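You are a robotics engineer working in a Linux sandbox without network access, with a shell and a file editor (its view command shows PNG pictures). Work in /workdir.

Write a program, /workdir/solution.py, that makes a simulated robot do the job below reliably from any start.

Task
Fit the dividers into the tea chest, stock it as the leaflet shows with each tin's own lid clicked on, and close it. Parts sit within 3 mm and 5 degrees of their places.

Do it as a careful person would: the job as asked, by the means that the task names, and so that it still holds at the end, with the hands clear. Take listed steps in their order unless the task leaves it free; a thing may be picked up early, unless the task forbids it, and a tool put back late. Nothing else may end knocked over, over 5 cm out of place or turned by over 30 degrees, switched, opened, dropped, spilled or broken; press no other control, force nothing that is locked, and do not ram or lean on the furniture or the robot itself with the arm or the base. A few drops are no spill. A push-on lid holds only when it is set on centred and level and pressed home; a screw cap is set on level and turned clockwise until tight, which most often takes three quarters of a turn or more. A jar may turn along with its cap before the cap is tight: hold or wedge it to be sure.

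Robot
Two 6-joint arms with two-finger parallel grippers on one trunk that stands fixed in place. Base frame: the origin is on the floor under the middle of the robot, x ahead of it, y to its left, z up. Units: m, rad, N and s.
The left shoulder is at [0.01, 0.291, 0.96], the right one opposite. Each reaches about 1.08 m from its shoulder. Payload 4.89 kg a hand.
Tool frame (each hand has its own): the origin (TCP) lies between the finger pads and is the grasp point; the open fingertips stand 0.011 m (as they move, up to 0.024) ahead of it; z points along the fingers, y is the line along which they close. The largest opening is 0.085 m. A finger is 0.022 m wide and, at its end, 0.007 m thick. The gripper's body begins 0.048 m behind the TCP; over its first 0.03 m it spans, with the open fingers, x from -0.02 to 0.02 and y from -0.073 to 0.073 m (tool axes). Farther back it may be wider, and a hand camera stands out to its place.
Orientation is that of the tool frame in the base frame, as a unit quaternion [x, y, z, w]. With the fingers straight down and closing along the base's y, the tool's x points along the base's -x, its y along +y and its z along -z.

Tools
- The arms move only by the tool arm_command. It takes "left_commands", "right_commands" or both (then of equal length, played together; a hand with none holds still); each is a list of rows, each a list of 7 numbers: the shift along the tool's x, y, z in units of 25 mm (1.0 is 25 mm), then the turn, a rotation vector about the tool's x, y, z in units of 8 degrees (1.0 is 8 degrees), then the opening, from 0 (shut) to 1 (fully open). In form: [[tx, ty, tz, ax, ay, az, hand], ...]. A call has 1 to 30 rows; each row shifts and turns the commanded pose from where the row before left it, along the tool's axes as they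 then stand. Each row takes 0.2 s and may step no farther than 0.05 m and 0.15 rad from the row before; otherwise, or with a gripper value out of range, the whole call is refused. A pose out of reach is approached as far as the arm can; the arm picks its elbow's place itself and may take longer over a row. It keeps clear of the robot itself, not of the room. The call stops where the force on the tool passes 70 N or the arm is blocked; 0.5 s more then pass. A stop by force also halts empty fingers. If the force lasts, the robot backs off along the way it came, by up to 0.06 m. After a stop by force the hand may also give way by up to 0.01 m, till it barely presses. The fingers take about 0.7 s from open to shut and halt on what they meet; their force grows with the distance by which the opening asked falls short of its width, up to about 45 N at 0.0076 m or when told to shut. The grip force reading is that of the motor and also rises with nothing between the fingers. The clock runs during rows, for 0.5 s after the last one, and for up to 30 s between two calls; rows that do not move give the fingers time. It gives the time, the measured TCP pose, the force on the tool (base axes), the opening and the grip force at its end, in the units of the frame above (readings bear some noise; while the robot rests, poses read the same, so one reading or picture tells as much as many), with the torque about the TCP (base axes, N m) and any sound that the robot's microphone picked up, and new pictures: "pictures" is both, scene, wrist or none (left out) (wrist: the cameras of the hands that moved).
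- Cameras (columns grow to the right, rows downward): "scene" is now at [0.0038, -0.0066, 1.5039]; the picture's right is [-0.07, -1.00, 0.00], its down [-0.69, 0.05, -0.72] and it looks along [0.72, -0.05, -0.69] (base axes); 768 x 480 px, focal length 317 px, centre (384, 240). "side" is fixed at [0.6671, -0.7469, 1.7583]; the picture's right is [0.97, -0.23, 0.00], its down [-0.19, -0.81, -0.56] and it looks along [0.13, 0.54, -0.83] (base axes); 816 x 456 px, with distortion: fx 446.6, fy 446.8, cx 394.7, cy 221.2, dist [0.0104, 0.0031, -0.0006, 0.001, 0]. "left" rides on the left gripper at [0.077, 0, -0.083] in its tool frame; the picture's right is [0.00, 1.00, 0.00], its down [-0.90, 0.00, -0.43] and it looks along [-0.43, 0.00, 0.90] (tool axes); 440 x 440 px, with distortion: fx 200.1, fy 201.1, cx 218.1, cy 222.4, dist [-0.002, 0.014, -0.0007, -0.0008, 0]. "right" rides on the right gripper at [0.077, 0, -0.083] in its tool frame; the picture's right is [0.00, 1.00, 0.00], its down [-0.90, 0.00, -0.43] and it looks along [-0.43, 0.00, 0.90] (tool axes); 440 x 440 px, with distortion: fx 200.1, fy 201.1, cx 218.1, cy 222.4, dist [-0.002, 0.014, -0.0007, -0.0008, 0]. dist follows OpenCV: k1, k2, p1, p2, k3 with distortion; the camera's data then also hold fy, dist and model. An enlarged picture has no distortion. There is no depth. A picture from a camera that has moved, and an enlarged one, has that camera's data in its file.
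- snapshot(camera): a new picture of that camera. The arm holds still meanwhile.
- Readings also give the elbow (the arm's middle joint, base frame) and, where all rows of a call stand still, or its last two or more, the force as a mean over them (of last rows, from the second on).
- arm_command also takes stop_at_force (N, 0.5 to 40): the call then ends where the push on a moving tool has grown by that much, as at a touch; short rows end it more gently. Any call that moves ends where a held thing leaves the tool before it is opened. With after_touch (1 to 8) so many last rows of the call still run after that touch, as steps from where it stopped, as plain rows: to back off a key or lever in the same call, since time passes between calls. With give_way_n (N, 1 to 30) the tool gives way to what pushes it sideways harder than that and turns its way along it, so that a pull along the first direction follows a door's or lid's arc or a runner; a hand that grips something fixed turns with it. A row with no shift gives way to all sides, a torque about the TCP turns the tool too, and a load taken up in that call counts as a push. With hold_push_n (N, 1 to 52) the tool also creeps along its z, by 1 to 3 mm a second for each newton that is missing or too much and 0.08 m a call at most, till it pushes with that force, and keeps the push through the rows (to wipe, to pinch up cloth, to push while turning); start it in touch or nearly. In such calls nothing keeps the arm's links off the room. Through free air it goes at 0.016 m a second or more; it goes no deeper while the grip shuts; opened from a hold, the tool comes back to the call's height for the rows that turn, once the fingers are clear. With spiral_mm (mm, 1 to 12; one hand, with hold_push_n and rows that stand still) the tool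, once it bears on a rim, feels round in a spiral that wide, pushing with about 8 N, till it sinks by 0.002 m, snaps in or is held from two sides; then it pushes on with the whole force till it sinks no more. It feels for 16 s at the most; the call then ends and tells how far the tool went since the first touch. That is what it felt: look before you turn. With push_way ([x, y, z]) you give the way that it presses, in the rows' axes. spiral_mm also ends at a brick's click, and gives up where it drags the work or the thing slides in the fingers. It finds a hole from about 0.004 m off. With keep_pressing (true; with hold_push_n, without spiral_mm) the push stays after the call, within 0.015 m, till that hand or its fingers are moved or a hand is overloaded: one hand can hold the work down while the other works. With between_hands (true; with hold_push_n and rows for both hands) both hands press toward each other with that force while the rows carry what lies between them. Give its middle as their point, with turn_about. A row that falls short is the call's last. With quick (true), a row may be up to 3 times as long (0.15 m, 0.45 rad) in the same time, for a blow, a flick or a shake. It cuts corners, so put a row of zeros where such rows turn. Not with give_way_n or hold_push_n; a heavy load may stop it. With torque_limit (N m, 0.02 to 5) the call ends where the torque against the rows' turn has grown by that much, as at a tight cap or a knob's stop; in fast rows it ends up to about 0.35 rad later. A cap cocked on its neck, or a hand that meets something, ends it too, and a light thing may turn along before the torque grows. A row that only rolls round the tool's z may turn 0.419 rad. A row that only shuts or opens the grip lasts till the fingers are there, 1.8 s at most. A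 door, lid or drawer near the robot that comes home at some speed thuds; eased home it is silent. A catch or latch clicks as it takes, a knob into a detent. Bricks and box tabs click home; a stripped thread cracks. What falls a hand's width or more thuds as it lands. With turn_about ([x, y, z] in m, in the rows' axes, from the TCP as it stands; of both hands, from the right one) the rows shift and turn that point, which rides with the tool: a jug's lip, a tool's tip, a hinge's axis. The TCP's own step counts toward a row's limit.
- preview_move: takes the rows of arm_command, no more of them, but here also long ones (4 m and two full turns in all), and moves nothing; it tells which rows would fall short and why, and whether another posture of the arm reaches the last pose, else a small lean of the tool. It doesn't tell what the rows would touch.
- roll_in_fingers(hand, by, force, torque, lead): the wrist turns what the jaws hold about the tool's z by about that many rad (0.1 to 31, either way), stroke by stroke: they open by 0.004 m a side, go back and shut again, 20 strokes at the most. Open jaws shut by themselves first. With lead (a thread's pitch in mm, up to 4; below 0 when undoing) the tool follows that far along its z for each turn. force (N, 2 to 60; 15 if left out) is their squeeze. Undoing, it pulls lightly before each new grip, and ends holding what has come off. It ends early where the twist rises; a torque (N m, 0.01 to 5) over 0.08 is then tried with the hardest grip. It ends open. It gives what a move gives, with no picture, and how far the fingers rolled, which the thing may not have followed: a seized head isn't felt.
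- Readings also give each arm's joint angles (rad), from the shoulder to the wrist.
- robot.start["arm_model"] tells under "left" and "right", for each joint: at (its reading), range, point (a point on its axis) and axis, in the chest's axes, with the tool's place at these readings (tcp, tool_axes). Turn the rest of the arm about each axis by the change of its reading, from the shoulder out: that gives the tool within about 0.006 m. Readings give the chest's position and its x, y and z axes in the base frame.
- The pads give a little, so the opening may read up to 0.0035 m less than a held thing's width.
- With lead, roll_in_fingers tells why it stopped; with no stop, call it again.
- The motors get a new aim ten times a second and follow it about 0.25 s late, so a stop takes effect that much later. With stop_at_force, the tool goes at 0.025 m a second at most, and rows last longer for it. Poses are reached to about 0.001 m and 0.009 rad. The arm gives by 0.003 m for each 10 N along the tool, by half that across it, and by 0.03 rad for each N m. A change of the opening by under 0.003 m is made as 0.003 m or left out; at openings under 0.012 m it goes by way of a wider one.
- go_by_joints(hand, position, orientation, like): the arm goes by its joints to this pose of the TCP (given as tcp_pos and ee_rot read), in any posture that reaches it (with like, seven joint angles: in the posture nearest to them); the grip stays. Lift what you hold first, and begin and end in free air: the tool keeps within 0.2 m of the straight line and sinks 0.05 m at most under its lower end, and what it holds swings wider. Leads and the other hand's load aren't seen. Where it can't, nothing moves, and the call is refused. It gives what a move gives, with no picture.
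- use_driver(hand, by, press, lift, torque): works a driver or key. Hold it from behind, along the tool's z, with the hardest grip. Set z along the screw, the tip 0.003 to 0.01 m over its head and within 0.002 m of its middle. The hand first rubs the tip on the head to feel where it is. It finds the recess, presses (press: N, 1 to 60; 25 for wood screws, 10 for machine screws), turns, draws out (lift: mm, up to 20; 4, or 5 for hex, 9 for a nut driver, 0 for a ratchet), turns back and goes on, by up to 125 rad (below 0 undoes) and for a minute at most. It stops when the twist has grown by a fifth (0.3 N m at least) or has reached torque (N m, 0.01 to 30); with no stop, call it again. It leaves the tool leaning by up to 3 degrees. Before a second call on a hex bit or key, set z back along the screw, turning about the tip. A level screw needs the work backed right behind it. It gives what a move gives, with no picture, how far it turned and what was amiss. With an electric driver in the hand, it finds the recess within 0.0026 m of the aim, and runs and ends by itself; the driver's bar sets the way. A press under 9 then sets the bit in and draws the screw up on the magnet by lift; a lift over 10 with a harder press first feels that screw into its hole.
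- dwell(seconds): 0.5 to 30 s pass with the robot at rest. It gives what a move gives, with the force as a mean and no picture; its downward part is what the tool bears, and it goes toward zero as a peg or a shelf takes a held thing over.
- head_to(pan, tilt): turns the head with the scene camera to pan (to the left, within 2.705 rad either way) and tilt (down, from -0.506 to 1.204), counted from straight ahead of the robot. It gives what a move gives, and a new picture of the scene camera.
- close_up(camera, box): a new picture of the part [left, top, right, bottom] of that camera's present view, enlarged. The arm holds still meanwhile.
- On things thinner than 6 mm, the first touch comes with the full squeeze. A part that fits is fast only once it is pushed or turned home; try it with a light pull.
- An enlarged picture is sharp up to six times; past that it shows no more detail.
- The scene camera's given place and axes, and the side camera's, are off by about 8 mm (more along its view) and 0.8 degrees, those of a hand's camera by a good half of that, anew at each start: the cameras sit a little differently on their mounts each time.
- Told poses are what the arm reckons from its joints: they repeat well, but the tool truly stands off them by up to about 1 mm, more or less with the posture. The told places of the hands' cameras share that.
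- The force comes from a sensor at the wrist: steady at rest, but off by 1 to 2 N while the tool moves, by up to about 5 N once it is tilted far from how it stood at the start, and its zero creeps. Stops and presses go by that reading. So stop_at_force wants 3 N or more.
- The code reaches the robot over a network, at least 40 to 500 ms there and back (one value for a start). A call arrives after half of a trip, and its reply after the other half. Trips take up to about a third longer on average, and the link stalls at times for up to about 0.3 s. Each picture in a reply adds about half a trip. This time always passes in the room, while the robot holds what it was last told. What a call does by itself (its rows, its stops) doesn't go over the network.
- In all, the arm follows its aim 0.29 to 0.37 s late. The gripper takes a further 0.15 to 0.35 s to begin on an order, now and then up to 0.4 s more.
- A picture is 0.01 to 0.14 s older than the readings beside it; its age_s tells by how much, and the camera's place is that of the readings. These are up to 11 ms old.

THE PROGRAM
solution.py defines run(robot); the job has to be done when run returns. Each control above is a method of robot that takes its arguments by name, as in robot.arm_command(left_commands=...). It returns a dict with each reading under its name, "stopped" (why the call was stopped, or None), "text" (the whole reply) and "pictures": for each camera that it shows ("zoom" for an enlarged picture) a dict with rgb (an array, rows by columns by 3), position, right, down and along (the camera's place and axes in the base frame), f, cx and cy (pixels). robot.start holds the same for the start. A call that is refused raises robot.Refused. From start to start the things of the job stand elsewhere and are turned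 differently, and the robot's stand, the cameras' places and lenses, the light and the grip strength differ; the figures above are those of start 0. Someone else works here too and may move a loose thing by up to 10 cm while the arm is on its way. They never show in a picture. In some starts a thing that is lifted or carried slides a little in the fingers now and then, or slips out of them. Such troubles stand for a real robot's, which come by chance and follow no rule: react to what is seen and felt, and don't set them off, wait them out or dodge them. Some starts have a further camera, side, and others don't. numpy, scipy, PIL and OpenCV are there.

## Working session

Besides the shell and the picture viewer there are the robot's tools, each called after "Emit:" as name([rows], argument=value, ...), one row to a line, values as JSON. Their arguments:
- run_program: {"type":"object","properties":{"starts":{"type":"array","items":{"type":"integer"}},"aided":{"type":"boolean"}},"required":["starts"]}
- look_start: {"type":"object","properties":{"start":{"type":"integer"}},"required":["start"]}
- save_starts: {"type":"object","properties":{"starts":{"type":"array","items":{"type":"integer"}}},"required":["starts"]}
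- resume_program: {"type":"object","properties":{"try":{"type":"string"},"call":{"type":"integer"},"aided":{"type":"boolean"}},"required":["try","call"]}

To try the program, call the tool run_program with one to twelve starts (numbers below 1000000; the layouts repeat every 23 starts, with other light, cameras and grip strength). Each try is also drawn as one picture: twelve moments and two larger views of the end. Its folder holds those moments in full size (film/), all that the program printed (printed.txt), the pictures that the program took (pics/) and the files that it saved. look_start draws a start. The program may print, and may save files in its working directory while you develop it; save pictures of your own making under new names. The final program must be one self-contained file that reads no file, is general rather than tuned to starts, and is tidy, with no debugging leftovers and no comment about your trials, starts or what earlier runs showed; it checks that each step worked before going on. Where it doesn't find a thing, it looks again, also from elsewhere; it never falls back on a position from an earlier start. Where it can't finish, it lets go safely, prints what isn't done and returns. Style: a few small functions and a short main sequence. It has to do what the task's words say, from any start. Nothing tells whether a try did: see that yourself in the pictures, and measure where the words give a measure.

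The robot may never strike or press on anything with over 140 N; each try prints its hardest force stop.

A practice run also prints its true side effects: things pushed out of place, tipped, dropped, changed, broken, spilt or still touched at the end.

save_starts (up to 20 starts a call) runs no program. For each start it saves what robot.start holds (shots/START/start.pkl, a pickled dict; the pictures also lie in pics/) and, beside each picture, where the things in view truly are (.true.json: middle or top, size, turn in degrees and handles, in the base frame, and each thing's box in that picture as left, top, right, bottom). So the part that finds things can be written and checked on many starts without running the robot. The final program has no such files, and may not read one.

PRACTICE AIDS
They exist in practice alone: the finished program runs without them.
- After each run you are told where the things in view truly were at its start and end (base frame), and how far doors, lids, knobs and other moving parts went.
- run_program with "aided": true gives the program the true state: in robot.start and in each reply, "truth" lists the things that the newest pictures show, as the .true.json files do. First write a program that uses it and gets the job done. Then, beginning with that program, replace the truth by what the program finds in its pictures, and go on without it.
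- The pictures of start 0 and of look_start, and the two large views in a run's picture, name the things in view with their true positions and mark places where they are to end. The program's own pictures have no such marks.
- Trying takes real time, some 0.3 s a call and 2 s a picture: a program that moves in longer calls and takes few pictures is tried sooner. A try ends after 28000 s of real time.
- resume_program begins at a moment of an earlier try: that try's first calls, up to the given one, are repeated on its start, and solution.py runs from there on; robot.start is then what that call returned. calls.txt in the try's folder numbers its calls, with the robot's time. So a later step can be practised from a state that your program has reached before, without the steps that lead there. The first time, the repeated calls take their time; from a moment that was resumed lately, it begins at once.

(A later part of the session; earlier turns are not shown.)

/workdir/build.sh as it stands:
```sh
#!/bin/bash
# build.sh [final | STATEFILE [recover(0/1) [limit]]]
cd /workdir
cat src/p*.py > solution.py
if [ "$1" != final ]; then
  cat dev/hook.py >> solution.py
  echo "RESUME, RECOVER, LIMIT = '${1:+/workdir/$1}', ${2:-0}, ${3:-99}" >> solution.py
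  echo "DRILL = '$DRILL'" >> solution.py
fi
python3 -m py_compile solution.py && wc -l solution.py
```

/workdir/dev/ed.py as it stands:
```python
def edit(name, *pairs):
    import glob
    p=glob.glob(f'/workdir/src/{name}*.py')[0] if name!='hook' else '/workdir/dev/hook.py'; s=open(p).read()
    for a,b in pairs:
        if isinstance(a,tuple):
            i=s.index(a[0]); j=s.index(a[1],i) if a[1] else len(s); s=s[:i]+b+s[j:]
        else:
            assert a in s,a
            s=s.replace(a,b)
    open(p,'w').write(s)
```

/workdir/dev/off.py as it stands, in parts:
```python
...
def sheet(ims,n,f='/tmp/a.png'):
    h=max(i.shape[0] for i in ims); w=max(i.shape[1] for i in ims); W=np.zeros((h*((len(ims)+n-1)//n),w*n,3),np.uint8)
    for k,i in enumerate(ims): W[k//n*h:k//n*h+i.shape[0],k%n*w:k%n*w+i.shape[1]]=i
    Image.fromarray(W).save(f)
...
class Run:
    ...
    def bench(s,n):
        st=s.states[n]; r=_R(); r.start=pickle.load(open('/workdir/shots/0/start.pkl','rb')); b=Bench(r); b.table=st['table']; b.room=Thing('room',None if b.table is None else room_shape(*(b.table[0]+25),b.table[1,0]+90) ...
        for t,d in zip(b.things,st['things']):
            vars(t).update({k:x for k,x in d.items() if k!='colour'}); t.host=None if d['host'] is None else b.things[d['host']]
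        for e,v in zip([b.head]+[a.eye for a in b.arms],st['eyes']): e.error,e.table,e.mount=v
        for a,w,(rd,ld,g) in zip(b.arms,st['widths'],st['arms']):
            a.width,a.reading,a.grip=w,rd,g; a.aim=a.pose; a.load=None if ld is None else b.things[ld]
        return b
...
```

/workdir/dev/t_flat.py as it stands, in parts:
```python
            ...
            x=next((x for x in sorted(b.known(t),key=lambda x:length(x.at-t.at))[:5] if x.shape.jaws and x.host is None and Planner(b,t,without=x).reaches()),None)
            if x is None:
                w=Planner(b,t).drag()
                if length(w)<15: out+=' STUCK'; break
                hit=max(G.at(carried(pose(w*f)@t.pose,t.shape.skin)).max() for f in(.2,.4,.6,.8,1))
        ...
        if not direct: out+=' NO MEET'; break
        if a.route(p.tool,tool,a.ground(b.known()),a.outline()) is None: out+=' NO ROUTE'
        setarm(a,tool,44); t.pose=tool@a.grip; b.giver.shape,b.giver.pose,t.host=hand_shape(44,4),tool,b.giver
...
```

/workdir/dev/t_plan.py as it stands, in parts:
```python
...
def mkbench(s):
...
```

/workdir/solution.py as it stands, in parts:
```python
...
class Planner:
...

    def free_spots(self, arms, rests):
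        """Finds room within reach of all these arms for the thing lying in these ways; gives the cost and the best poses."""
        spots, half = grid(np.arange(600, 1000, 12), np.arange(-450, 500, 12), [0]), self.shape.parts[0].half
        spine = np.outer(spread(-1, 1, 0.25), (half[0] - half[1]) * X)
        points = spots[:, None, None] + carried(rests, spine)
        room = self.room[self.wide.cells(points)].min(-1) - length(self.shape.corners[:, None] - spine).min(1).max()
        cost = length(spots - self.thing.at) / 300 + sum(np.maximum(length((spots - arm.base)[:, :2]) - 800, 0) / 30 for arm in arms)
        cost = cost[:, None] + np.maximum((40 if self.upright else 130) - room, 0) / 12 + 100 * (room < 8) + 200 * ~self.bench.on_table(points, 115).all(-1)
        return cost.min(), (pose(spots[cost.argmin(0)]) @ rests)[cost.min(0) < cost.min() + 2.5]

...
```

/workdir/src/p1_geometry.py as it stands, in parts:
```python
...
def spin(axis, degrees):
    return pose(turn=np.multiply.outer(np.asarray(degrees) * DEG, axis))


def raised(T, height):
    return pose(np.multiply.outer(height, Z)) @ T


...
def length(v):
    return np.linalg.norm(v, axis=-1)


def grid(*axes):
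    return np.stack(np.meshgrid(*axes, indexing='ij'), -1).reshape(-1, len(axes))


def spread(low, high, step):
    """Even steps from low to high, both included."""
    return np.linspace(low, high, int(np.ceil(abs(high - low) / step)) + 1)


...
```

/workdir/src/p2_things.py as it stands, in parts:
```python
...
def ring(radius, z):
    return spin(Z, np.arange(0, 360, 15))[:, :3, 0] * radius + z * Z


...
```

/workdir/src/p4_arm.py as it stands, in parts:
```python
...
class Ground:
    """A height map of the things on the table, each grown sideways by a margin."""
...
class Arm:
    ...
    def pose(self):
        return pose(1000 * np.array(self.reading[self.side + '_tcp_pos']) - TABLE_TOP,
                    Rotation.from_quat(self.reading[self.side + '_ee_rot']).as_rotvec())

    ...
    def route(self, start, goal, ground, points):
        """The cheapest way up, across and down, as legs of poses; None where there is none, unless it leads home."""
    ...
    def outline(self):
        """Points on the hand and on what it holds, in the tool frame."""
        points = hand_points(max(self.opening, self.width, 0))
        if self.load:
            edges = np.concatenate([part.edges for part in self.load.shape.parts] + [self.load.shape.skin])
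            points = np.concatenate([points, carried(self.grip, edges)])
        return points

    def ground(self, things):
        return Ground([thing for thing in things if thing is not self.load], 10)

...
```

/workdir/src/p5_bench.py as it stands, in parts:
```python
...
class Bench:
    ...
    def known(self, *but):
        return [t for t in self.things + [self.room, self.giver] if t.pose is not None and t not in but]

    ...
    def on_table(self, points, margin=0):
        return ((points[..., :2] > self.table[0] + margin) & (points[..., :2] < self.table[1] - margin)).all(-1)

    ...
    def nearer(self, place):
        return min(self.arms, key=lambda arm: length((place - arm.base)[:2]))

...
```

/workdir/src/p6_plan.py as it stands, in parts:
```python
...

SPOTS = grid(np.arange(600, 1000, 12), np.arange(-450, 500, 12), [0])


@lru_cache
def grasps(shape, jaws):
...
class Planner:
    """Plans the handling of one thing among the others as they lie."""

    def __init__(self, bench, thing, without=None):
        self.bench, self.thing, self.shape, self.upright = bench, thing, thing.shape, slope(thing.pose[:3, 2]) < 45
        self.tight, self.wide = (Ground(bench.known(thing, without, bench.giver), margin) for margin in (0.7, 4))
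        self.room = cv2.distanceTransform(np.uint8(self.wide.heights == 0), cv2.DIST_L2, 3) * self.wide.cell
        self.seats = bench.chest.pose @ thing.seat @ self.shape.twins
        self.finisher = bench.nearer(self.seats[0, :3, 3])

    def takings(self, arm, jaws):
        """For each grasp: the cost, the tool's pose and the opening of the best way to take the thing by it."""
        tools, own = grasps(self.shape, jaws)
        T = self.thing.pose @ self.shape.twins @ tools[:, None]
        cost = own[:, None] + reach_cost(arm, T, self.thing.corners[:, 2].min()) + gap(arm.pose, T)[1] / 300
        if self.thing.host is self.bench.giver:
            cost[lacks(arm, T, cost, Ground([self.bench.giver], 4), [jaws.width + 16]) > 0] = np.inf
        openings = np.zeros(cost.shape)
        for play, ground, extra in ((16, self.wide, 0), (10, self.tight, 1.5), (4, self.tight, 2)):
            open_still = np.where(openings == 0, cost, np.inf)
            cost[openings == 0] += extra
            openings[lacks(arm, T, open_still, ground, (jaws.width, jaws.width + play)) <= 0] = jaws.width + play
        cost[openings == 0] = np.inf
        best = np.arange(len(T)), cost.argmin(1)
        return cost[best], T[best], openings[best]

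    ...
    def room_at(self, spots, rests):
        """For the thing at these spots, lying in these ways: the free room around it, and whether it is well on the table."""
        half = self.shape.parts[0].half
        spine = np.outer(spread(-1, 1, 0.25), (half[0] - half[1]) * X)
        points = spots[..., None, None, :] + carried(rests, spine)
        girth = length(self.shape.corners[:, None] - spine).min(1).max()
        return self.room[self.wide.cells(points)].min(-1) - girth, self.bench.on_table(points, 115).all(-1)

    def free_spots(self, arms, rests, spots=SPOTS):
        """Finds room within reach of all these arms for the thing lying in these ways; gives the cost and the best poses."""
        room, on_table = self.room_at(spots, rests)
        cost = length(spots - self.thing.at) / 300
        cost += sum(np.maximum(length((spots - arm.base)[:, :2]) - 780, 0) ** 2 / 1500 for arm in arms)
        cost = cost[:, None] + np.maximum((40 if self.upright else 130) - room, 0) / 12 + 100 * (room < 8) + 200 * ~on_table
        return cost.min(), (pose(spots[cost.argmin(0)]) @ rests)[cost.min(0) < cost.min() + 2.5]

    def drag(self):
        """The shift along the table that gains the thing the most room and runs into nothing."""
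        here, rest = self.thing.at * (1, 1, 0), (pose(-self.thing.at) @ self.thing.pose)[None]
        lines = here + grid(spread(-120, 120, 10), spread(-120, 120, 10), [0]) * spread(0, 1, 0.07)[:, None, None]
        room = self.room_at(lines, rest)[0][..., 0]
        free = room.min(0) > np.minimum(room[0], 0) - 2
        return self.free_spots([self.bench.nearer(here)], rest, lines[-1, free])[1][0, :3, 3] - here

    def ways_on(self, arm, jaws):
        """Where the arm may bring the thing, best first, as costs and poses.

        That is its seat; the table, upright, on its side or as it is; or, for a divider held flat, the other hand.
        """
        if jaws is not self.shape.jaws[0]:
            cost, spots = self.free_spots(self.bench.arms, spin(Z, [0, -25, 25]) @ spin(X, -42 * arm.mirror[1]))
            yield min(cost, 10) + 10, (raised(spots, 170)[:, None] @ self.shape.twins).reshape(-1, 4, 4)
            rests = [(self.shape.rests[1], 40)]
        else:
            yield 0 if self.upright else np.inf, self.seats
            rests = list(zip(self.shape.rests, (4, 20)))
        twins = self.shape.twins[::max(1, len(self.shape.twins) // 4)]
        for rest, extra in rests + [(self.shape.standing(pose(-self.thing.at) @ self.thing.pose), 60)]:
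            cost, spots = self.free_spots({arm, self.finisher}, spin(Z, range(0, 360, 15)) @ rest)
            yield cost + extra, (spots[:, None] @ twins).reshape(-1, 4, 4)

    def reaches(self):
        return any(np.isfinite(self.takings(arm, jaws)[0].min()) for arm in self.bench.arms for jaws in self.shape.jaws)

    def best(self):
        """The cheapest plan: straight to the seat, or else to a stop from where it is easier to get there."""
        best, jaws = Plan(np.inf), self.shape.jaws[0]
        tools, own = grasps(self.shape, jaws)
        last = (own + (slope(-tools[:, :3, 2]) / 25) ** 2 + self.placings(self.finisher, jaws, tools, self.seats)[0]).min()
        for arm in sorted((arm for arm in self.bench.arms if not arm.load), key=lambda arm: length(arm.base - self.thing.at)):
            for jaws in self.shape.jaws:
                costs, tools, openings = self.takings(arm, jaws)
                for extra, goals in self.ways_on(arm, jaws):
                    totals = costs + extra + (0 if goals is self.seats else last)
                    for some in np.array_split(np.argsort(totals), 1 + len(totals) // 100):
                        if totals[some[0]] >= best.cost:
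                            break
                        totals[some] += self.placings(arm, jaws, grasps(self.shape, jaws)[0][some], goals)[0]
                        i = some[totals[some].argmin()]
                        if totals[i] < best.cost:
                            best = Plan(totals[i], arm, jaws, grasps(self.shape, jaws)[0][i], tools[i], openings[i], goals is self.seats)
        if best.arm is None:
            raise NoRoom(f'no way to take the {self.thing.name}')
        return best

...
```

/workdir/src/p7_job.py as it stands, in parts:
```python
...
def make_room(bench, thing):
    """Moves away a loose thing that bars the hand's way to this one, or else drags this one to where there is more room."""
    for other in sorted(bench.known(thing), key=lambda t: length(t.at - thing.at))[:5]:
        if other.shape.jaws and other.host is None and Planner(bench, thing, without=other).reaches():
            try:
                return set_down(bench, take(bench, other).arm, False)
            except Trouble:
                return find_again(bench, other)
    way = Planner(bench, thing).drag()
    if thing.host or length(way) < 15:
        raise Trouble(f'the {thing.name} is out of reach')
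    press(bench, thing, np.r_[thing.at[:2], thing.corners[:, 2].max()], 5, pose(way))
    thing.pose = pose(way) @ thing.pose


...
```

```bash
cd /workdir && cat > /tmp/e.py <<'EOF'
exec(open('/workdir/dev/ed.py').read())
edit('p6',
('without=None','without=()'),("bench.known(thing, without, bench.giver)","bench.known(thing, bench.giver, *without)"),
(("            cost, spots = self.free_spots(self.bench.arms","            rests = [(self"),'''            spot = self.free_spots(self.bench.arms, pose()[None])[1][0]
            yield 10, raised(spot, 170) @ spin(Z, [0, -25, 25]).repeat(2, 0) @ spin(X, -42 * arm.mirror[1]) @ spin(Z, [0, 180] * 3)
'''))
edit('p7',
(('    for other in sorted(bench.known(thing), key','            try:\n                return set_down'),'''    loose = sorted((t for t in bench.known(thing) if t.shape.jaws and t.host is None), key=lambda t: length(t.at - thing.at))
    for count, other in enumerate(loose[:4], 1):
        if Planner(bench, thing, without=loose[:count]).reaches():
'''))
s=open('/workdir/dev/t_flat.py').read()
i=s.index("            x=next("); j=s.index("            if x is None:")
s=s[:i]+'''            loose=sorted((x for x in b.known(t) if x.shape.jaws and x.host is None),key=lambda x:length(x.at-t.at))
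            x=next((x for n,x in enumerate(loose[:4],1) if Planner(b,t,without=loose[:n]).reaches()),None)
'''+s[j:]
s=s.replace("if a.route(p.tool,tool,a.ground(b.known()),a.outline()) is None: out+=' NO ROUTE'","if a.route(p.tool,tool,a.ground(b.known()),a.outline()) is None: out+=' NO ROUTE %s'%(a.route(a.home,tool,a.ground(b.known()),a.outline()) is not None)")
open('/workdir/dev/t_flat.py','w').write(s)
EOF
python3 /tmp/e.py; for i in 1 2; do OMP_NUM_THREADS=1 python3 dev/t_flat.py $i 60 > /tmp/f$i.txt 2>&1 & done; wait; cat /tmp/f[12].txt | grep -c "final"; cat /tmp/f[12].txt | grep -E "NO |HIT|move.*move|drag.*drag|STUCK|Error|line|cannot" | sed 's/ 2.0 yaw//; s/ tilt 90.0//' | cut -c1-170
```

```text
117
11 short [709.8 165.1 -146.9]: drag[20. 40.] STUCK 1s
11 short [683.0 179.8 -149.6]: drag[40. 20.] STUCK 1s
20 short [702.4 228.0 -95.5]: drag[-10. -60.] STUCK 1s
```

```bash
cd /workdir && cat > /tmp/t.py <<'EOF'
exec(open('/workdir/dev/t_flat.py').read().split("rng=np")[0])
ims=[]
for s,at,yaw in [(11,(729.8,205.1),-146.9),(20,(692,168),-95.5)]:
    b,order=mkbench(s); t=b.dividers[1]; t.host=None; b.dividers[0].pose=b.chest.pose@b.dividers[0].seat
    t.pose=pose((*at,0))@spin(Z,yaw)@t.shape.rests[1]
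    G=Ground(b.known(),4); h=G.heights[300:750,50:400]; im=np.uint8(np.clip(h*3+60*(h>0),0,255)).T[::-1,::-1]; ims.append(np.dstack([im]*3))
sheet(ims,2)
EOF
python3 /tmp/t.py
```

```text
(no output)
```

View /tmp/a.png

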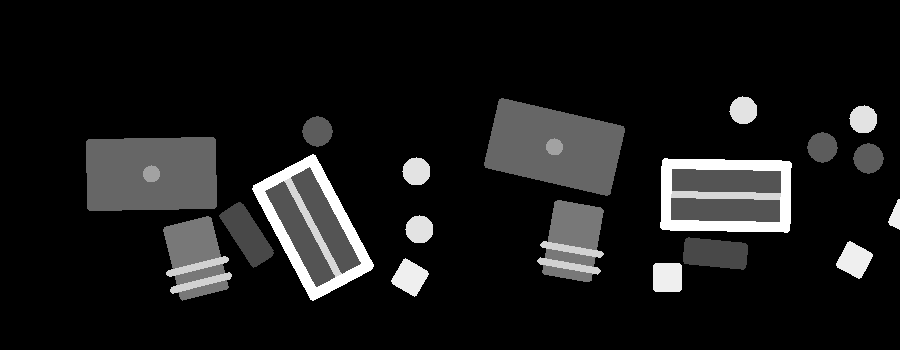

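```bash
cd /workdir && cat > /tmp/e.py <<'EOF'
exec(open('/workdir/dev/ed.py').read())
edit('p6',
('''        """For the thing at these spots, lying in these ways: the free room around it, and whether it is well on the table."""''',
 '''        """For the thing at these spots, lying in these ways: the free room around it, and the points of its spine."""'''),
("min(-1) - girth, self.bench.on_table(points, 115).all(-1)","min(-1) - girth, points"),
("def free_spots(self, arms, rests, spots=SPOTS):","def free_spots(self, arms, rests, spots=SPOTS, margin=115):"),
("        room, on_table = self.room_at(spots, rests)\n","        room, points = self.room_at(spots, rests)\n"),
(" + 100 * (room < 8) + 200 * ~on_table\n"," + 100 * (room < 8)\n        cost += 200 * ~self.bench.on_table(points, margin).all(-1)\n"),
("lines[-1, free])[1]","lines[-1, free], 55)[1]"))
EOF
python3 /tmp/e.py; for i in 1 2; do OMP_NUM_THREADS=1 python3 dev/t_flat.py $i 60 > /tmp/f$i.txt 2>&1 & done; wait; cat /tmp/f[12].txt | grep -c "final"; cat /tmp/f[12].txt | grep -E "NO |HIT|move.*move|drag.*drag|STUCK|Error|line|cannot" | sed 's/ 2.0 yaw//; s/ tilt 90.0//' | cut -c1-170
./build.sh
```

```text
116
11 short [709.8 165.1 -146.9]: drag[-40.  10.] STUCK 1s
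11 short [683.0 179.8 -149.6]: STUCK 1s
 7 long  [745.8 264.9 -172.8]: STUCK 1s
20 short [702.4 228.0 -95.5]: drag[ -20. -120.] drag[-50. -10.] right x44 cost 32 -> left x29 cost 7 final True at [732. -30. 170.] 2s
11 long  [696.9 188.0 -136.7]: STUCK 1s
1934 solution.py
```

```bash
cd /workdir && cat > /tmp/e.py <<'EOF'
exec(open('/workdir/dev/ed.py').read())
edit('p6',
("def free_spots(self, arms, rests, spots=SPOTS, margin=115):","def free_spots(self, arms, rests):"),
("        room, points = self.room_at(spots, rests)\n","        spots = grid(np.arange(600, 1000, 12), np.arange(-450, 500, 12), [0])\n        room, points = self.room_at(spots, rests)\n"),
("on_table(points, margin)","on_table(points, 115)"),
(('SPOTS = grid','@lru_cache'),''),
(('    def drag(self):','    def ways_on('),'''    def drag(self):
        """The shift along the table that runs into nothing and leaves the thing easiest to take; None where there is none."""
        here, rest = self.thing.at * (1, 1, 0), (pose(-self.thing.at) @ self.thing.pose)[None]
        ways = np.concatenate([ring(distance, 0) for distance in (45, 90, 135)])
        room, points = self.room_at(here + ways * spread(0, 1, 0.07)[:, None, None], rest)
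        free = ((room.min(0) > np.minimum(room[0], 0) - 2) & self.bench.on_table(points[-1], 55).all(-1))[:, 0]
        costs = (length(ways) + 2 * length(here + ways - self.bench.nearer(here).base)) / 100 - np.minimum(room[-1, :, 0], 60) / 12
        costs = costs[free] + [min(self.effort(way), 50) for way in ways[free]]
        return ways[free][costs.argmin()] if free.any() else None

'''),
("    def takings(self, arm, jaws):","    def takings(self, arm, jaws, way=0 * Z):"),
("        T = self.thing.pose @ self.shape.twins @ tools[:, None]","        T = pose(way) @ self.thing.pose @ self.shape.twins @ tools[:, None]"),
(('    def reaches(self):','    def best(self):'),'''    def effort(self, way=0 * Z):
        """The least cost of taking the thing, once it is shifted that way."""
        return min(self.takings(arm, jaws, way)[0].min() for arm in self.bench.arms for jaws in self.shape.jaws)

'''))
edit('p7',("        if Planner(bench, thing, without=loose[:count]).reaches():","        if Planner(bench, thing, without=loose[:count]).effort() < np.inf:"),
('''    way = Planner(bench, thing).drag()
    if thing.host or length(way) < 15:
''','''    if thing.host or (way := Planner(bench, thing).drag()) is None:
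'''))
s=open('/workdir/dev/t_flat.py').read()
s=s.replace('.reaches()','.effort()<np.inf').replace('length(w)<15','w is None')
open('/workdir/dev/t_flat.py','w').write(s)
EOF
python3 /tmp/e.py; for i in 1 2; do OMP_NUM_THREADS=1 python3 dev/t_flat.py $i 60 > /tmp/f$i.txt 2>&1 & done; wait; cat /tmp/f[12].txt | grep -c "final"; cat /tmp/f[12].txt | grep -E "NO |HIT|move.*move|drag|STUCK|Error|line|cannot" | sed 's/ 2.0 yaw//; s/ tilt 90.0//' | cut -c1-190; ./build.sh
```

```text
118
 7 short [665.0 262.5 -0.6]: drag[ 0. 45.] left x44 cost 32 -> right x-33 cost 9 final True at [828.  42. 170.] 2s
14 short [958.1 147.7 99.2]: drag[  0. 135.] left x44 cost 33 -> right x41 cost 14 final True at [ 732. -126.  170.] 2s
11 short [709.8 165.1 -146.9]: drag[-12.  43.] left x44 cost 36 -> right x-29 cost 9 final True at [756. -66. 170.] 2s
21 short [781.3 378.3 -148.3]: drag[ 12. -43.] left x44 cost 32 -> right x21 cost 10 final True at [732. 294. 170.] 2s
11 short [683.0 179.8 -149.6]: drag[23. 39.] left x33 cost 36 -> right x29 cost 9 final True at [756. -66. 170.] 1s
 7 long  [745.8 264.9 -172.8]: STUCK 1s
20 short [702.4 228.0 -95.5]: drag[ -0. -45.] drag[ -68. -117.] right x44 cost 32 -> left x29 cost 7 final True at [732. -30. 170.] 2s
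13 long  [986.0 146.0 33.8]: drag[12. 43.] left x79 cost 32 -> right x-0 cost 4 final True at [ 816. -342.  170.] 2s
 8 short [698.6 319.7 8.5]: drag[-23. -39.] left x44 cost 32 -> right x-37 cost 9 final True at [732. -90. 170.] 2s
 6 long  [904.5 214.5 141.6]: drag[-22.  39.] left x75 cost 29 -> right x12 cost 9 final True at [864. -78. 170.] 2s
 7 short [719.0 396.9 178.7]: drag[-45. -78.] left x44 cost 32 -> right x-29 cost 7 final True at [828.  42. 170.] 2s
20 short [790.4 304.9 9.3]: drag[-39.  22.] left x37 cost 34 -> right x37 cost 10 final True at [732. -30. 170.] 2s
 0 short [750.3 230.7 140.2]: drag[-90.   0.] right x44 cost 32 -> left x29 cost 7 final True at [732. 198. 170.] 2s
11 long  [696.9 188.0 -136.7]: STUCK 1s
 2 short [740.2 309.5 -166.4]: drag[-78. -45.] left x44 cost 32 -> right x25 cost 8 final True at [732. 234. 170.] 2s
1934 solution.py
```

Emit:
run_program(starts=[65,66,67,68,69,70,71,72,73,74])

```text
start 65: the program ran to its end; ended at 1433 s after 634 calls; force stops 0; side effects: none; picture: runs/021_start65/film.png
truly, at the start (base frame, m): tea chest middle [0.846, 0.07, 0.777], turned 18.0 degrees; long divider middle [0.739, 0.366, 0.768], turned -101.0 degrees; short divider middle [0.639, 0.385, 0.768], turned -101.0 degrees; short divider middle [0.672, 0.378, 0.768], turned -101.0 degrees; short divider middle [0.706, 0.372, 0.768], turned -101.0 degrees; red tea tin middle [0.647, 0.209, 0.768], turned 164.0 degrees; green tea tin middle [0.785, -0.312, 0.768], turned -157.0 degrees; blue tea tin middle [0.639, -0.273, 0.768], turned 79.0 degrees; yellow tea tin middle [0.852, -0.101, 0.768], turned -161.0 degrees; teal tea bag carton middle [0.642, -0.014, 0.77], turned 6.0 degrees; white tea bag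 carton middle [0.77, -0.111, 0.77], turned 54.0 degrees; purple tea bag carton middle [0.852, -0.225, 0.77], turned -147.0 degrees; orange tea bag carton middle [0.742, -0.425, 0.77], turned -76.0 degrees; tea chest lid middle [1.023, 0.465, 0.757], turned -40.0 degrees; red tin lid middle [1.095, -0.188, 0.745], turned -70.0 degrees; green tin lid middle [0.681, -0.134, 0.745], turned -1.0 degrees
truly, at the end (base frame, m): tea chest middle [0.844, 0.074, 0.777], turned 18.0 degrees; long divider middle [0.844, 0.074, 0.77], turned -162.0 degrees; short divider middle [0.899, 0.092, 0.77], turned -72.0 degrees; short divider middle [0.845, 0.074, 0.77], turned -72.0 degrees; short divider middle [0.789, 0.057, 0.77], turned -72.0 degrees; red tea tin middle [0.809, 0.091, 0.776], turned 125.0 degrees; green tea tin middle [0.918, 0.128, 0.776], turned -93.0 degrees; blue tea tin middle [0.751, 0.075, 0.776], turned 54.0 degrees; yellow tea tin middle [0.864, 0.112, 0.776], turned 102.0 degrees; teal tea bag carton middle [0.88, 0.057, 0.778], turned -72.0 degrees; white tea bag carton middle [0.77, 0.02, 0.778], turned 19.0 degrees; purple tea bag carton middle [0.935, 0.074, 0.778], turned -162.0 degrees; orange tea bag carton middle [0.826, 0.037, 0.778], turned -162.0 degrees; tea chest lid middle [0.845, 0.074, 0.826], turned 18.0 degrees; red tin lid middle [0.809, 0.091, 0.802], turned -20.0 degrees; green tin lid middle [0.918, 0.128, 0.802], turned 66.0 degrees

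start 66: the program ran to its end; ended at 1598 s after 724 calls; force stops 0; side effects: none; picture: runs/021_start66/film.png
truly, at the start (base frame, m): tea chest middle [0.808, 0.147, 0.777], turned -91.0 degrees; long divider middle [0.767, 0.444, 0.768], turned -100.0 degrees; short divider middle [0.667, 0.461, 0.768], turned -100.0 degrees; short divider middle [0.7, 0.455, 0.768], turned -100.0 degrees; short divider middle [0.734, 0.449, 0.768], turned -100.0 degrees; red tea tin middle [0.978, 0.112, 0.768], turned 13.0 degrees; green tea tin middle [0.897, -0.293, 0.768], turned 76.0 degrees; blue tea tin middle [1.047, -0.238, 0.768], turned -104.0 degrees; yellow tea tin middle [0.96, -0.128, 0.768], turned -104.0 degrees; teal tea bag carton middle [0.679, -0.11, 0.77], turned 152.0 degrees; white tea bag carton middle [0.644, 0.264, 0.77], turned 180.0 degrees; purple tea bag carton middle [0.679, -0.253, 0.77], turned -169.0 degrees; orange tea bag carton middle [0.766, -0.214, 0.77], turned 66.0 degrees; tea chest lid middle [0.905, 0.49, 0.757], turned -103.0 degrees; red tin lid middle [0.882, -0.138, 0.745], turned -100.0 degrees; green tin lid middle [0.904, -0.046, 0.745], turned 31.0 degrees
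truly, at the end (base frame, m): tea chest middle [0.811, 0.15, 0.777], turned -91.0 degrees; long divider middle [0.81, 0.15, 0.77], turned -90.0 degrees; short divider middle [0.81, 0.092, 0.77], turned 180.0 degrees; short divider middle [0.81, 0.15, 0.77], turned 180.0 degrees; short divider middle [0.811, 0.208, 0.77], turned 180.0 degrees; red tea tin middle [0.839, 0.177, 0.776], turned 55.0 degrees; green tea tin middle [0.838, 0.063, 0.776], turned 26.0 degrees; blue tea tin middle [0.841, 0.235, 0.776], turned -56.0 degrees; yellow tea tin middle [0.839, 0.12, 0.776], turned -86.0 degrees; teal tea bag carton middle [0.783, 0.122, 0.778], turned 180.0 degrees; white tea bag carton middle [0.781, 0.238, 0.778], turned -179.0 degrees; purple tea bag carton middle [0.78, 0.065, 0.778], turned -179.0 degrees; orange tea bag carton middle [0.782, 0.181, 0.778], turned 90.0 degrees; tea chest lid middle [0.811, 0.15, 0.826], turned -90.0 degrees; red tin lid middle [0.839, 0.177, 0.802], turned -162.0 degrees; green tin lid middle [0.838, 0.063, 0.802], turned 90.0 degrees

start 67: the program ran to its end; ended at 1274 s after 584 calls; force stops 0; side effects: none; picture: runs/021_start67/film.png
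truly, at the start (base frame, m): tea chest middle [0.833, 0.077, 0.777], turned -98.0 degrees; long divider middle [0.762, 0.453, 0.768], turned -59.0 degrees; short divider middle [0.674, 0.401, 0.768], turned -59.0 degrees; short divider middle [0.703, 0.418, 0.768], turned -59.0 degrees; short divider middle [0.732, 0.436, 0.768], turned -59.0 degrees; red tea tin middle [0.969, 0.119, 0.768], turned 96.0 degrees; green tea tin middle [0.789, -0.114, 0.768], turned 18.0 degrees; blue tea tin middle [0.675, -0.09, 0.768], turned 24.0 degrees; yellow tea tin middle [0.619, -0.188, 0.768], turned -106.0 degrees; teal tea bag carton middle [0.687, 0.216, 0.77], turned 88.0 degrees; white tea bag carton middle [0.628, -0.29, 0.77], turned -93.0 degrees; purple tea bag carton middle [0.771, -0.44, 0.77], turned 62.0 degrees; orange tea bag carton middle [0.792, -0.237, 0.77], turned 12.0 degrees; tea chest lid middle [0.992, 0.432, 0.757], turned 108.0 degrees; red tin lid middle [0.706, -0.325, 0.745], turned 6.0 degrees; green tin lid middle [0.875, -0.16, 0.745], turned -72.0 degrees
truly, at the end (base frame, m): tea chest middle [0.832, 0.077, 0.777], turned -97.0 degrees; long divider middle [0.833, 0.077, 0.77], turned -97.0 degrees; short divider middle [0.825, 0.02, 0.77], turned -7.0 degrees; short divider middle [0.833, 0.077, 0.77], turned -7.0 degrees; short divider middle [0.84, 0.134, 0.77], turned -7.0 degrees; red tea tin middle [0.865, 0.102, 0.776], turned 103.0 degrees; green tea tin middle [0.849, -0.012, 0.776], turned -62.0 degrees; blue tea tin middle [0.872, 0.159, 0.776], turned 53.0 degrees; yellow tea tin middle [0.858, 0.044, 0.776], turned -79.0 degrees; teal tea bag carton middle [0.8, 0.052, 0.778], turned 83.0 degrees; white tea bag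 carton middle [0.813, 0.167, 0.778], turned -96.0 degrees; purple tea bag carton middle [0.793, -0.006, 0.778], turned 82.0 degrees; orange tea bag carton middle [0.807, 0.109, 0.778], turned -7.0 degrees; tea chest lid middle [0.832, 0.077, 0.826], turned 83.0 degrees; red tin lid middle [0.865, 0.102, 0.802], turned 16.0 degrees; green tin lid middle [0.849, -0.012, 0.802], turned -127.0 degrees

start 68: the program ran to its end; ended at 1369 s after 590 calls; force stops 0; side effects: none; picture: runs/021_start68/film.png
truly, at the start (base frame, m): tea chest middle [0.819, 0.073, 0.777], turned -179.0 degrees; long divider middle [0.725, 0.34, 0.768], turned -102.0 degrees; short divider middle [0.625, 0.361, 0.768], turned -102.0 degrees; short divider middle [0.659, 0.354, 0.768], turned -102.0 degrees; short divider middle [0.692, 0.347, 0.768], turned -102.0 degrees; red tea tin middle [0.642, -0.004, 0.768], turned 70.0 degrees; green tea tin middle [0.932, -0.043, 0.768], turned 100.0 degrees; blue tea tin middle [0.722, -0.149, 0.768], turned 74.0 degrees; yellow tea tin middle [1.08, -0.239, 0.768], turned 1.0 degrees; teal tea bag carton middle [0.643, -0.115, 0.77], turned 26.0 degrees; white tea bag carton middle [0.813, -0.303, 0.77], turned -167.0 degrees; purple tea bag carton middle [0.618, -0.405, 0.77], turned 87.0 degrees; orange tea bag carton middle [0.652, -0.287, 0.77], turned 143.0 degrees; tea chest lid middle [0.914, 0.435, 0.757], turned 74.0 degrees; red tin lid middle [0.811, -0.204, 0.745], turned 81.0 degrees; green tin lid middle [0.818, 0.215, 0.745], turned -109.0 degrees
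truly, at the end (base frame, m): tea chest middle [0.822, 0.076, 0.777], turned -179.0 degrees; long divider middle [0.822, 0.076, 0.77], turned -179.0 degrees; short divider middle [0.764, 0.075, 0.77], turned -89.0 degrees; short divider middle [0.822, 0.076, 0.77], turned -89.0 degrees; short divider middle [0.88, 0.076, 0.77], turned -90.0 degrees; red tea tin middle [0.852, 0.048, 0.776], turned 13.0 degrees; green tea tin middle [0.736, 0.046, 0.776], turned -69.0 degrees; blue tea tin middle [0.91, 0.049, 0.776], turned 27.0 degrees; yellow tea tin middle [0.794, 0.047, 0.776], turned 68.0 degrees; teal tea bag carton middle [0.792, 0.106, 0.778], turned 91.0 degrees; white tea bag carton middle [0.908, 0.108, 0.778], turned 179.0 degrees; purple tea bag carton middle [0.735, 0.104, 0.778], turned 88.0 degrees; orange tea bag carton middle [0.851, 0.105, 0.778], turned 90.0 degrees; tea chest lid middle [0.823, 0.076, 0.826], turned 1.0 degrees; red tin lid middle [0.852, 0.048, 0.802], turned 168.0 degrees; green tin lid middle [0.736, 0.046, 0.802], turned 179.0 degrees

start 69: the program ran to its end; ended at 1336 s after 653 calls; force stops 0; side effects: none; picture: runs/021_start69/film.png
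truly, at the start (base frame, m): tea chest middle [0.788, 0.068, 0.777], turned -10.0 degrees; long divider middle [0.78, 0.322, 0.768], turned -101.0 degrees; short divider middle [0.68, 0.342, 0.768], turned -101.0 degrees; short divider middle [0.714, 0.335, 0.768], turned -101.0 degrees; short divider middle [0.747, 0.329, 0.768], turned -101.0 degrees; red tea tin middle [0.986, 0.108, 0.768], turned 157.0 degrees; green tea tin middle [0.806, -0.309, 0.768], turned -64.0 degrees; blue tea tin middle [0.953, -0.533, 0.768], turned -168.0 degrees; yellow tea tin middle [0.707, -0.375, 0.768], turned -111.0 degrees; teal tea bag carton middle [0.795, -0.094, 0.77], turned 114.0 degrees; white tea bag carton middle [0.705, -0.206, 0.77], turned -81.0 degrees; purple tea bag carton middle [1.021, -0.331, 0.77], turned -22.0 degrees; orange tea bag carton middle [0.799, -0.529, 0.77], turned -147.0 degrees; tea chest lid middle [1.067, 0.326, 0.757], turned 134.0 degrees; red tin lid middle [1.104, -0.459, 0.745], turned -172.0 degrees; green tin lid middle [0.914, -0.094, 0.745], turned 131.0 degrees
truly, at the end (base frame, m): tea chest middle [0.791, 0.069, 0.777], turned -10.0 degrees; long divider middle [0.791, 0.069, 0.77], turned 170.0 degrees; short divider middle [0.79, 0.068, 0.77], turned -101.0 degrees; short divider middle [0.848, 0.058, 0.77], turned -101.0 degrees; short divider middle [0.734, 0.08, 0.77], turned -101.0 degrees; red tea tin middle [0.769, 0.103, 0.776], turned 113.0 degrees; green tea tin middle [0.881, 0.081, 0.776], turned -35.0 degrees; blue tea tin middle [0.711, 0.113, 0.776], turned -53.0 degrees; yellow tea tin middle [0.824, 0.092, 0.776], turned -53.0 degrees; teal tea bag carton middle [0.813, 0.035, 0.778], turned 169.0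 degrees; white tea bag carton middle [0.699, 0.056, 0.778], turned -102.0 degrees; purple tea bag carton middle [0.871, 0.026, 0.778], turned -11.0 degrees; orange tea bag carton middle [0.758, 0.046, 0.778], turned -102.0 degrees; tea chest lid middle [0.79, 0.069, 0.826], turned 170.0 degrees; red tin lid middle [0.769, 0.103, 0.802], turned -122.0 degrees; green tin lid middle [0.881, 0.081, 0.802], turned 142.0 degrees

start 70: the program ran to its end; ended at 1303 s after 573 calls; force stops 0; side effects: none; picture: runs/021_start70/film.png
truly, at the start (base frame, m): tea chest middle [0.873, 0.135, 0.777], turned 78.0 degrees; long divider middle [0.75, 0.461, 0.768], turned -99.0 degrees; short divider middle [0.65, 0.478, 0.768], turned -99.0 degrees; short divider middle [0.683, 0.472, 0.768], turned -99.0 degrees; short divider middle [0.717, 0.467, 0.768], turned -99.0 degrees; red tea tin middle [0.714, 0.256, 0.768], turned -137.0 degrees; green tea tin middle [1.022, -0.104, 0.768], turned 112.0 degrees; blue tea tin middle [0.618, -0.144, 0.768], turned -84.0 degrees; yellow tea tin middle [0.744, -0.162, 0.768], turned 151.0 degrees; teal tea bag carton middle [0.707, -0.068, 0.77], turned -54.0 degrees; white tea bag carton middle [0.634, 0.122, 0.77], turned -61.0 degrees; purple tea bag carton middle [0.727, 0.02, 0.77], turned 109.0 degrees; orange tea bag carton middle [1.036, -0.227, 0.77], turned -73.0 degrees; tea chest lid middle [0.895, 0.439, 0.757], turned -88.0 degrees; red tin lid middle [0.778, -0.261, 0.745], turned 141.0 degrees; green tin lid middle [0.733, 0.177, 0.745], turned 93.0 degrees
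truly, at the end (base frame, m): tea chest middle [0.877, 0.135, 0.777], turned 77.0 degrees; long divider middle [0.877, 0.135, 0.77], turned -103.0 degrees; short divider middle [0.876, 0.135, 0.77], turned 167.0 degrees; short divider middle [0.89, 0.191, 0.77], turned 167.0 degrees; short divider middle [0.864, 0.078, 0.77], turned 167.0 degrees; red tea tin middle [0.842, 0.113, 0.776], turned -117.0 degrees; green tea tin middle [0.869, 0.228, 0.776], turned 136.0 degrees; blue tea tin middle [0.831, 0.057, 0.776], turned -49.0 degrees; yellow tea tin middle [0.857, 0.169, 0.776], turned 107.0 degrees; teal tea bag carton middle [0.911, 0.157, 0.778], turned -103.0 degrees; white tea bag carton middle [0.887, 0.043, 0.778], turned -103.0 degrees; purple tea bag carton middle [0.923, 0.213, 0.778], turned 78.0 degrees; orange tea bag carton middle [0.898, 0.1, 0.778], turned -103.0 degrees; tea chest lid middle [0.878, 0.135, 0.826], turned -103.0 degrees; red tin lid middle [0.842, 0.113, 0.802], turned 157.0 degrees; green tin lid middle [0.869, 0.228, 0.802], turned 32.0 degrees

start 71: the program ran to its end; ended at 1744 s after 664 calls; force stops 0; side effects: none; picture: runs/021_start71/film.png
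truly, at the start (base frame, m): tea chest middle [0.736, 0.057, 0.777], turned 138.0 degrees; long divider middle [0.724, 0.38, 0.768], turned -90.0 degrees; short divider middle [0.622, 0.38, 0.768], turned -90.0 degrees; short divider middle [0.656, 0.38, 0.768], turned -90.0 degrees; short divider middle [0.69, 0.38, 0.768], turned -90.0 degrees; red tea tin middle [0.792, -0.286, 0.768], turned 88.0 degrees; green tea tin middle [0.968, -0.044, 0.768], turned -124.0 degrees; blue tea tin middle [0.868, -0.388, 0.768], turned 11.0 degrees; yellow tea tin middle [0.907, -0.149, 0.768], turned 168.0 degrees; teal tea bag carton middle [0.701, -0.311, 0.77], turned -61.0 degrees; white tea bag carton middle [0.645, -0.21, 0.77], turned -155.0 degrees; purple tea bag carton middle [0.769, -0.15, 0.77], turned -54.0 degrees; orange tea bag carton middle [0.71, -0.447, 0.77], turned -173.0 degrees; tea chest lid middle [0.874, 0.447, 0.757], turned -73.0 degrees; red tin lid middle [0.829, -0.474, 0.745], turned 58.0 degrees; green tin lid middle [0.96, 0.121, 0.745], turned -13.0 degrees
truly, at the end (base frame, m): tea chest middle [0.736, 0.053, 0.777], turned 139.0 degrees; long divider middle [0.736, 0.053, 0.77], turned -41.0 degrees; short divider middle [0.736, 0.054, 0.77], turned -131.0 degrees; short divider middle [0.692, 0.092, 0.77], turned -131.0 degrees; short divider middle [0.779, 0.015, 0.77], turned -131.0 degrees; red tea tin middle [0.739, 0.013, 0.776], turned 103.0 degrees; green tea tin middle [0.652, 0.087, 0.776], turned -99.0 degrees; blue tea tin middle [0.782, -0.025, 0.776], turned -75.0 degrees; yellow tea tin middle [0.697, 0.05, 0.776], turned -104.0 degrees; teal tea bag carton middle [0.733, 0.095, 0.778], turned -41.0 degrees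; white tea bag carton middle [0.819, 0.017, 0.778], turned -131.0 degrees; purple tea bag carton middle [0.691, 0.133, 0.778], turned -40.0 degrees; orange tea bag carton middle [0.776, 0.055, 0.778], turned -131.0 degrees; tea chest lid middle [0.736, 0.054, 0.826], turned -41.0 degrees; red tin lid middle [0.739, 0.013, 0.802], turned 153.0 degrees; green tin lid middle [0.652, 0.087, 0.802], turned 3.0 degrees

start 72: the program ran to its end; ended at 1185 s after 565 calls; force stops 0; side effects: none; picture: runs/021_start72/film.png
truly, at the start (base frame, m): tea chest middle [0.741, 0.223, 0.777], turned 82.0 degrees; long divider middle [0.775, 0.537, 0.768], turned -90.0 degrees; short divider middle [0.673, 0.538, 0.768], turned -90.0 degrees; short divider middle [0.707, 0.538, 0.768], turned -90.0 degrees; short divider middle [0.741, 0.537, 0.768], turned -90.0 degrees; red tea tin middle [0.678, -0.019, 0.768], turned 33.0 degrees; green tea tin middle [0.9, -0.154, 0.768], turned -1.0 degrees; blue tea tin middle [0.659, -0.3, 0.768], turned 145.0 degrees; yellow tea tin middle [0.797, -0.212, 0.768], turned 102.0 degrees; teal tea bag carton middle [0.85, 0.028, 0.77], turned 169.0 degrees; white tea bag carton middle [0.609, -0.119, 0.77], turned 100.0 degrees; purple tea bag carton middle [0.819, -0.339, 0.77], turned 55.0 degrees; orange tea bag carton middle [0.767, -0.086, 0.77], turned 82.0 degrees; tea chest lid middle [0.982, 0.547, 0.757], turned 17.0 degrees; red tin lid middle [0.992, -0.265, 0.745], turned 76.0 degrees; green tin lid middle [0.89, 0.241, 0.745], turned 17.0 degrees
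truly, at the end (base frame, m): tea chest middle [0.745, 0.222, 0.777], turned 82.0 degrees; long divider middle [0.745, 0.222, 0.77], turned -98.0 degrees; short divider middle [0.753, 0.279, 0.77], turned -8.0 degrees; short divider middle [0.746, 0.222, 0.77], turned 172.0 degrees; short divider middle [0.737, 0.164, 0.77], turned -8.0 degrees; red tea tin middle [0.714, 0.196, 0.776], turned 57.0 degrees; green tea tin middle [0.73, 0.311, 0.776], turned 161.0 degrees; blue tea tin middle [0.706, 0.14, 0.776], turned -178.0 degrees; yellow tea tin middle [0.722, 0.254, 0.776], turned 107.0 degrees; teal tea bag carton middle [0.777, 0.248, 0.778], turned 172.0 degrees; white tea bag carton middle [0.763, 0.132, 0.778], turned 82.0 degrees; purple tea bag carton middle [0.786, 0.305, 0.778], turned 81.0 degrees; orange tea bag carton middle [0.77, 0.189, 0.778], turned 82.0 degrees; tea chest lid middle [0.746, 0.222, 0.826], turned 82.0 degrees; red tin lid middle [0.714, 0.196, 0.802], turned 97.0 degrees; green tin lid middle [0.73, 0.311, 0.802], turned -37.0 degrees

start 73: the program ran to its end; ended at 1430 s after 643 calls; force stops 0; side effects: none; picture: runs/021_start73/film.png
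truly, at the start (base frame, m): tea chest middle [0.854, 0.027, 0.777], turned -98.0 degrees; long divider middle [0.795, 0.342, 0.768], turned -91.0 degrees; short divider middle [0.693, 0.344, 0.768], turned -91.0 degrees; short divider middle [0.727, 0.344, 0.768], turned -91.0 degrees; short divider middle [0.761, 0.343, 0.768], turned -91.0 degrees; red tea tin middle [0.636, -0.367, 0.768], turned 73.0 degrees; green tea tin middle [0.806, -0.372, 0.768], turned 163.0 degrees; blue tea tin middle [0.878, -0.466, 0.768], turned 4.0 degrees; yellow tea tin middle [0.708, -0.452, 0.768], turned 24.0 degrees; teal tea bag carton middle [0.908, -0.186, 0.77], turned -67.0 degrees; white tea bag carton middle [1.025, -0.273, 0.77], turned -22.0 degrees; purple tea bag carton middle [0.72, -0.256, 0.77], turned -85.0 degrees; orange tea bag carton middle [0.731, -0.164, 0.77], turned 23.0 degrees; tea chest lid middle [0.959, 0.43, 0.757], turned 95.0 degrees; red tin lid middle [0.899, -0.268, 0.745], turned 114.0 degrees; green tin lid middle [0.688, 0.067, 0.745], turned 57.0 degrees
truly, at the end (base frame, m): tea chest middle [0.911, 0.046, 0.777], turned -99.0 degrees; long divider middle [0.911, 0.046, 0.77], turned -99.0 degrees; short divider middle [0.901, -0.011, 0.77], turned 171.0 degrees; short divider middle [0.912, 0.046, 0.77], turned 171.0 degrees; short divider middle [0.921, 0.104, 0.77], turned 171.0 degrees; red tea tin middle [0.943, 0.07, 0.776], turned 130.0 degrees; green tea tin middle [0.926, -0.045, 0.776], turned -164.0 degrees; blue tea tin middle [0.954, 0.126, 0.776], turned 49.0 degrees; yellow tea tin middle [0.936, 0.014, 0.776], turned 43.0 degrees; teal tea bag carton middle [0.876, 0.022, 0.778], turned -99.0 degrees; white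 tea bag carton middle [0.897, 0.136, 0.778], turned -10.0 degrees; purple tea bag carton middle [0.869, -0.035, 0.778], turned -101.0 degrees; orange tea bag carton middle [0.886, 0.08, 0.778], turned -9.0 degrees; tea chest lid middle [0.912, 0.046, 0.826], turned 81.0 degrees; red tin lid middle [0.943, 0.07, 0.802], turned 111.0 degrees; green tin lid middle [0.926, -0.045, 0.802], turned 64.0 degrees

start 74: the program ran to its end; ended at 1212 s after 540 calls; force stops 0; side effects: none; picture: runs/021_start74/film.png
truly, at the start (base frame, m): tea chest middle [0.803, 0.196, 0.777], turned -91.0 degrees; long divider middle [0.739, 0.469, 0.768], turned -101.0 degrees; short divider middle [0.638, 0.488, 0.768], turned -101.0 degrees; short divider middle [0.672, 0.482, 0.768], turned -101.0 degrees; short divider middle [0.705, 0.475, 0.768], turned -101.0 degrees; red tea tin middle [0.654, 0.293, 0.768], turned 131.0 degrees; green tea tin middle [0.786, 0.015, 0.768], turned -126.0 degrees; blue tea tin middle [0.77, -0.304, 0.768], turned -65.0 degrees; yellow tea tin middle [0.659, -0.287, 0.768], turned -106.0 degrees; teal tea bag carton middle [0.921, 0.091, 0.77], turned 25.0 degrees; white tea bag carton middle [0.717, -0.091, 0.77], turned 179.0 degrees; purple tea bag carton middle [0.955, -0.196, 0.77], turned 121.0 degrees; orange tea bag carton middle [0.627, -0.13, 0.77], turned 144.0 degrees; tea chest lid middle [0.909, 0.486, 0.757], turned -100.0 degrees; red tin lid middle [0.991, -0.287, 0.745], turned -143.0 degrees; green tin lid middle [0.93, -0.005, 0.745], turned -104.0 degrees
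truly, at the end (base frame, m): tea chest middle [0.807, 0.197, 0.777], turned -91.0 degrees; long divider middle [0.807, 0.197, 0.77], turned -91.0 degrees; short divider middle [0.807, 0.198, 0.77], turned 179.0 degrees; short divider middle [0.807, 0.139, 0.77], turned 179.0 degrees; short divider middle [0.808, 0.255, 0.77], turned 180.0 degrees; red tea tin middle [0.837, 0.226, 0.776], turned 105.0 degrees; green tea tin middle [0.835, 0.11, 0.776], turned -170.0 degrees; blue tea tin middle [0.838, 0.282, 0.776], turned 34.0 degrees; yellow tea tin middle [0.836, 0.169, 0.776], turned -85.0 degrees; teal tea bag carton middle [0.778, 0.169, 0.778], turned 0.0 degrees; white tea bag carton middle [0.781, 0.285, 0.778], turned -179.0 degrees; purple tea bag carton middle [0.776, 0.11, 0.778], turned 88.0 degrees; orange tea bag carton middle [0.78, 0.226, 0.778], turned 179.0 degrees; tea chest lid middle [0.808, 0.197, 0.826], turned -91.0 degrees; red tin lid middle [0.837, 0.226, 0.802], turned -69.0 degrees; green tin lid middle [0.835, 0.11, 0.802], turned -93.0 degrees
```

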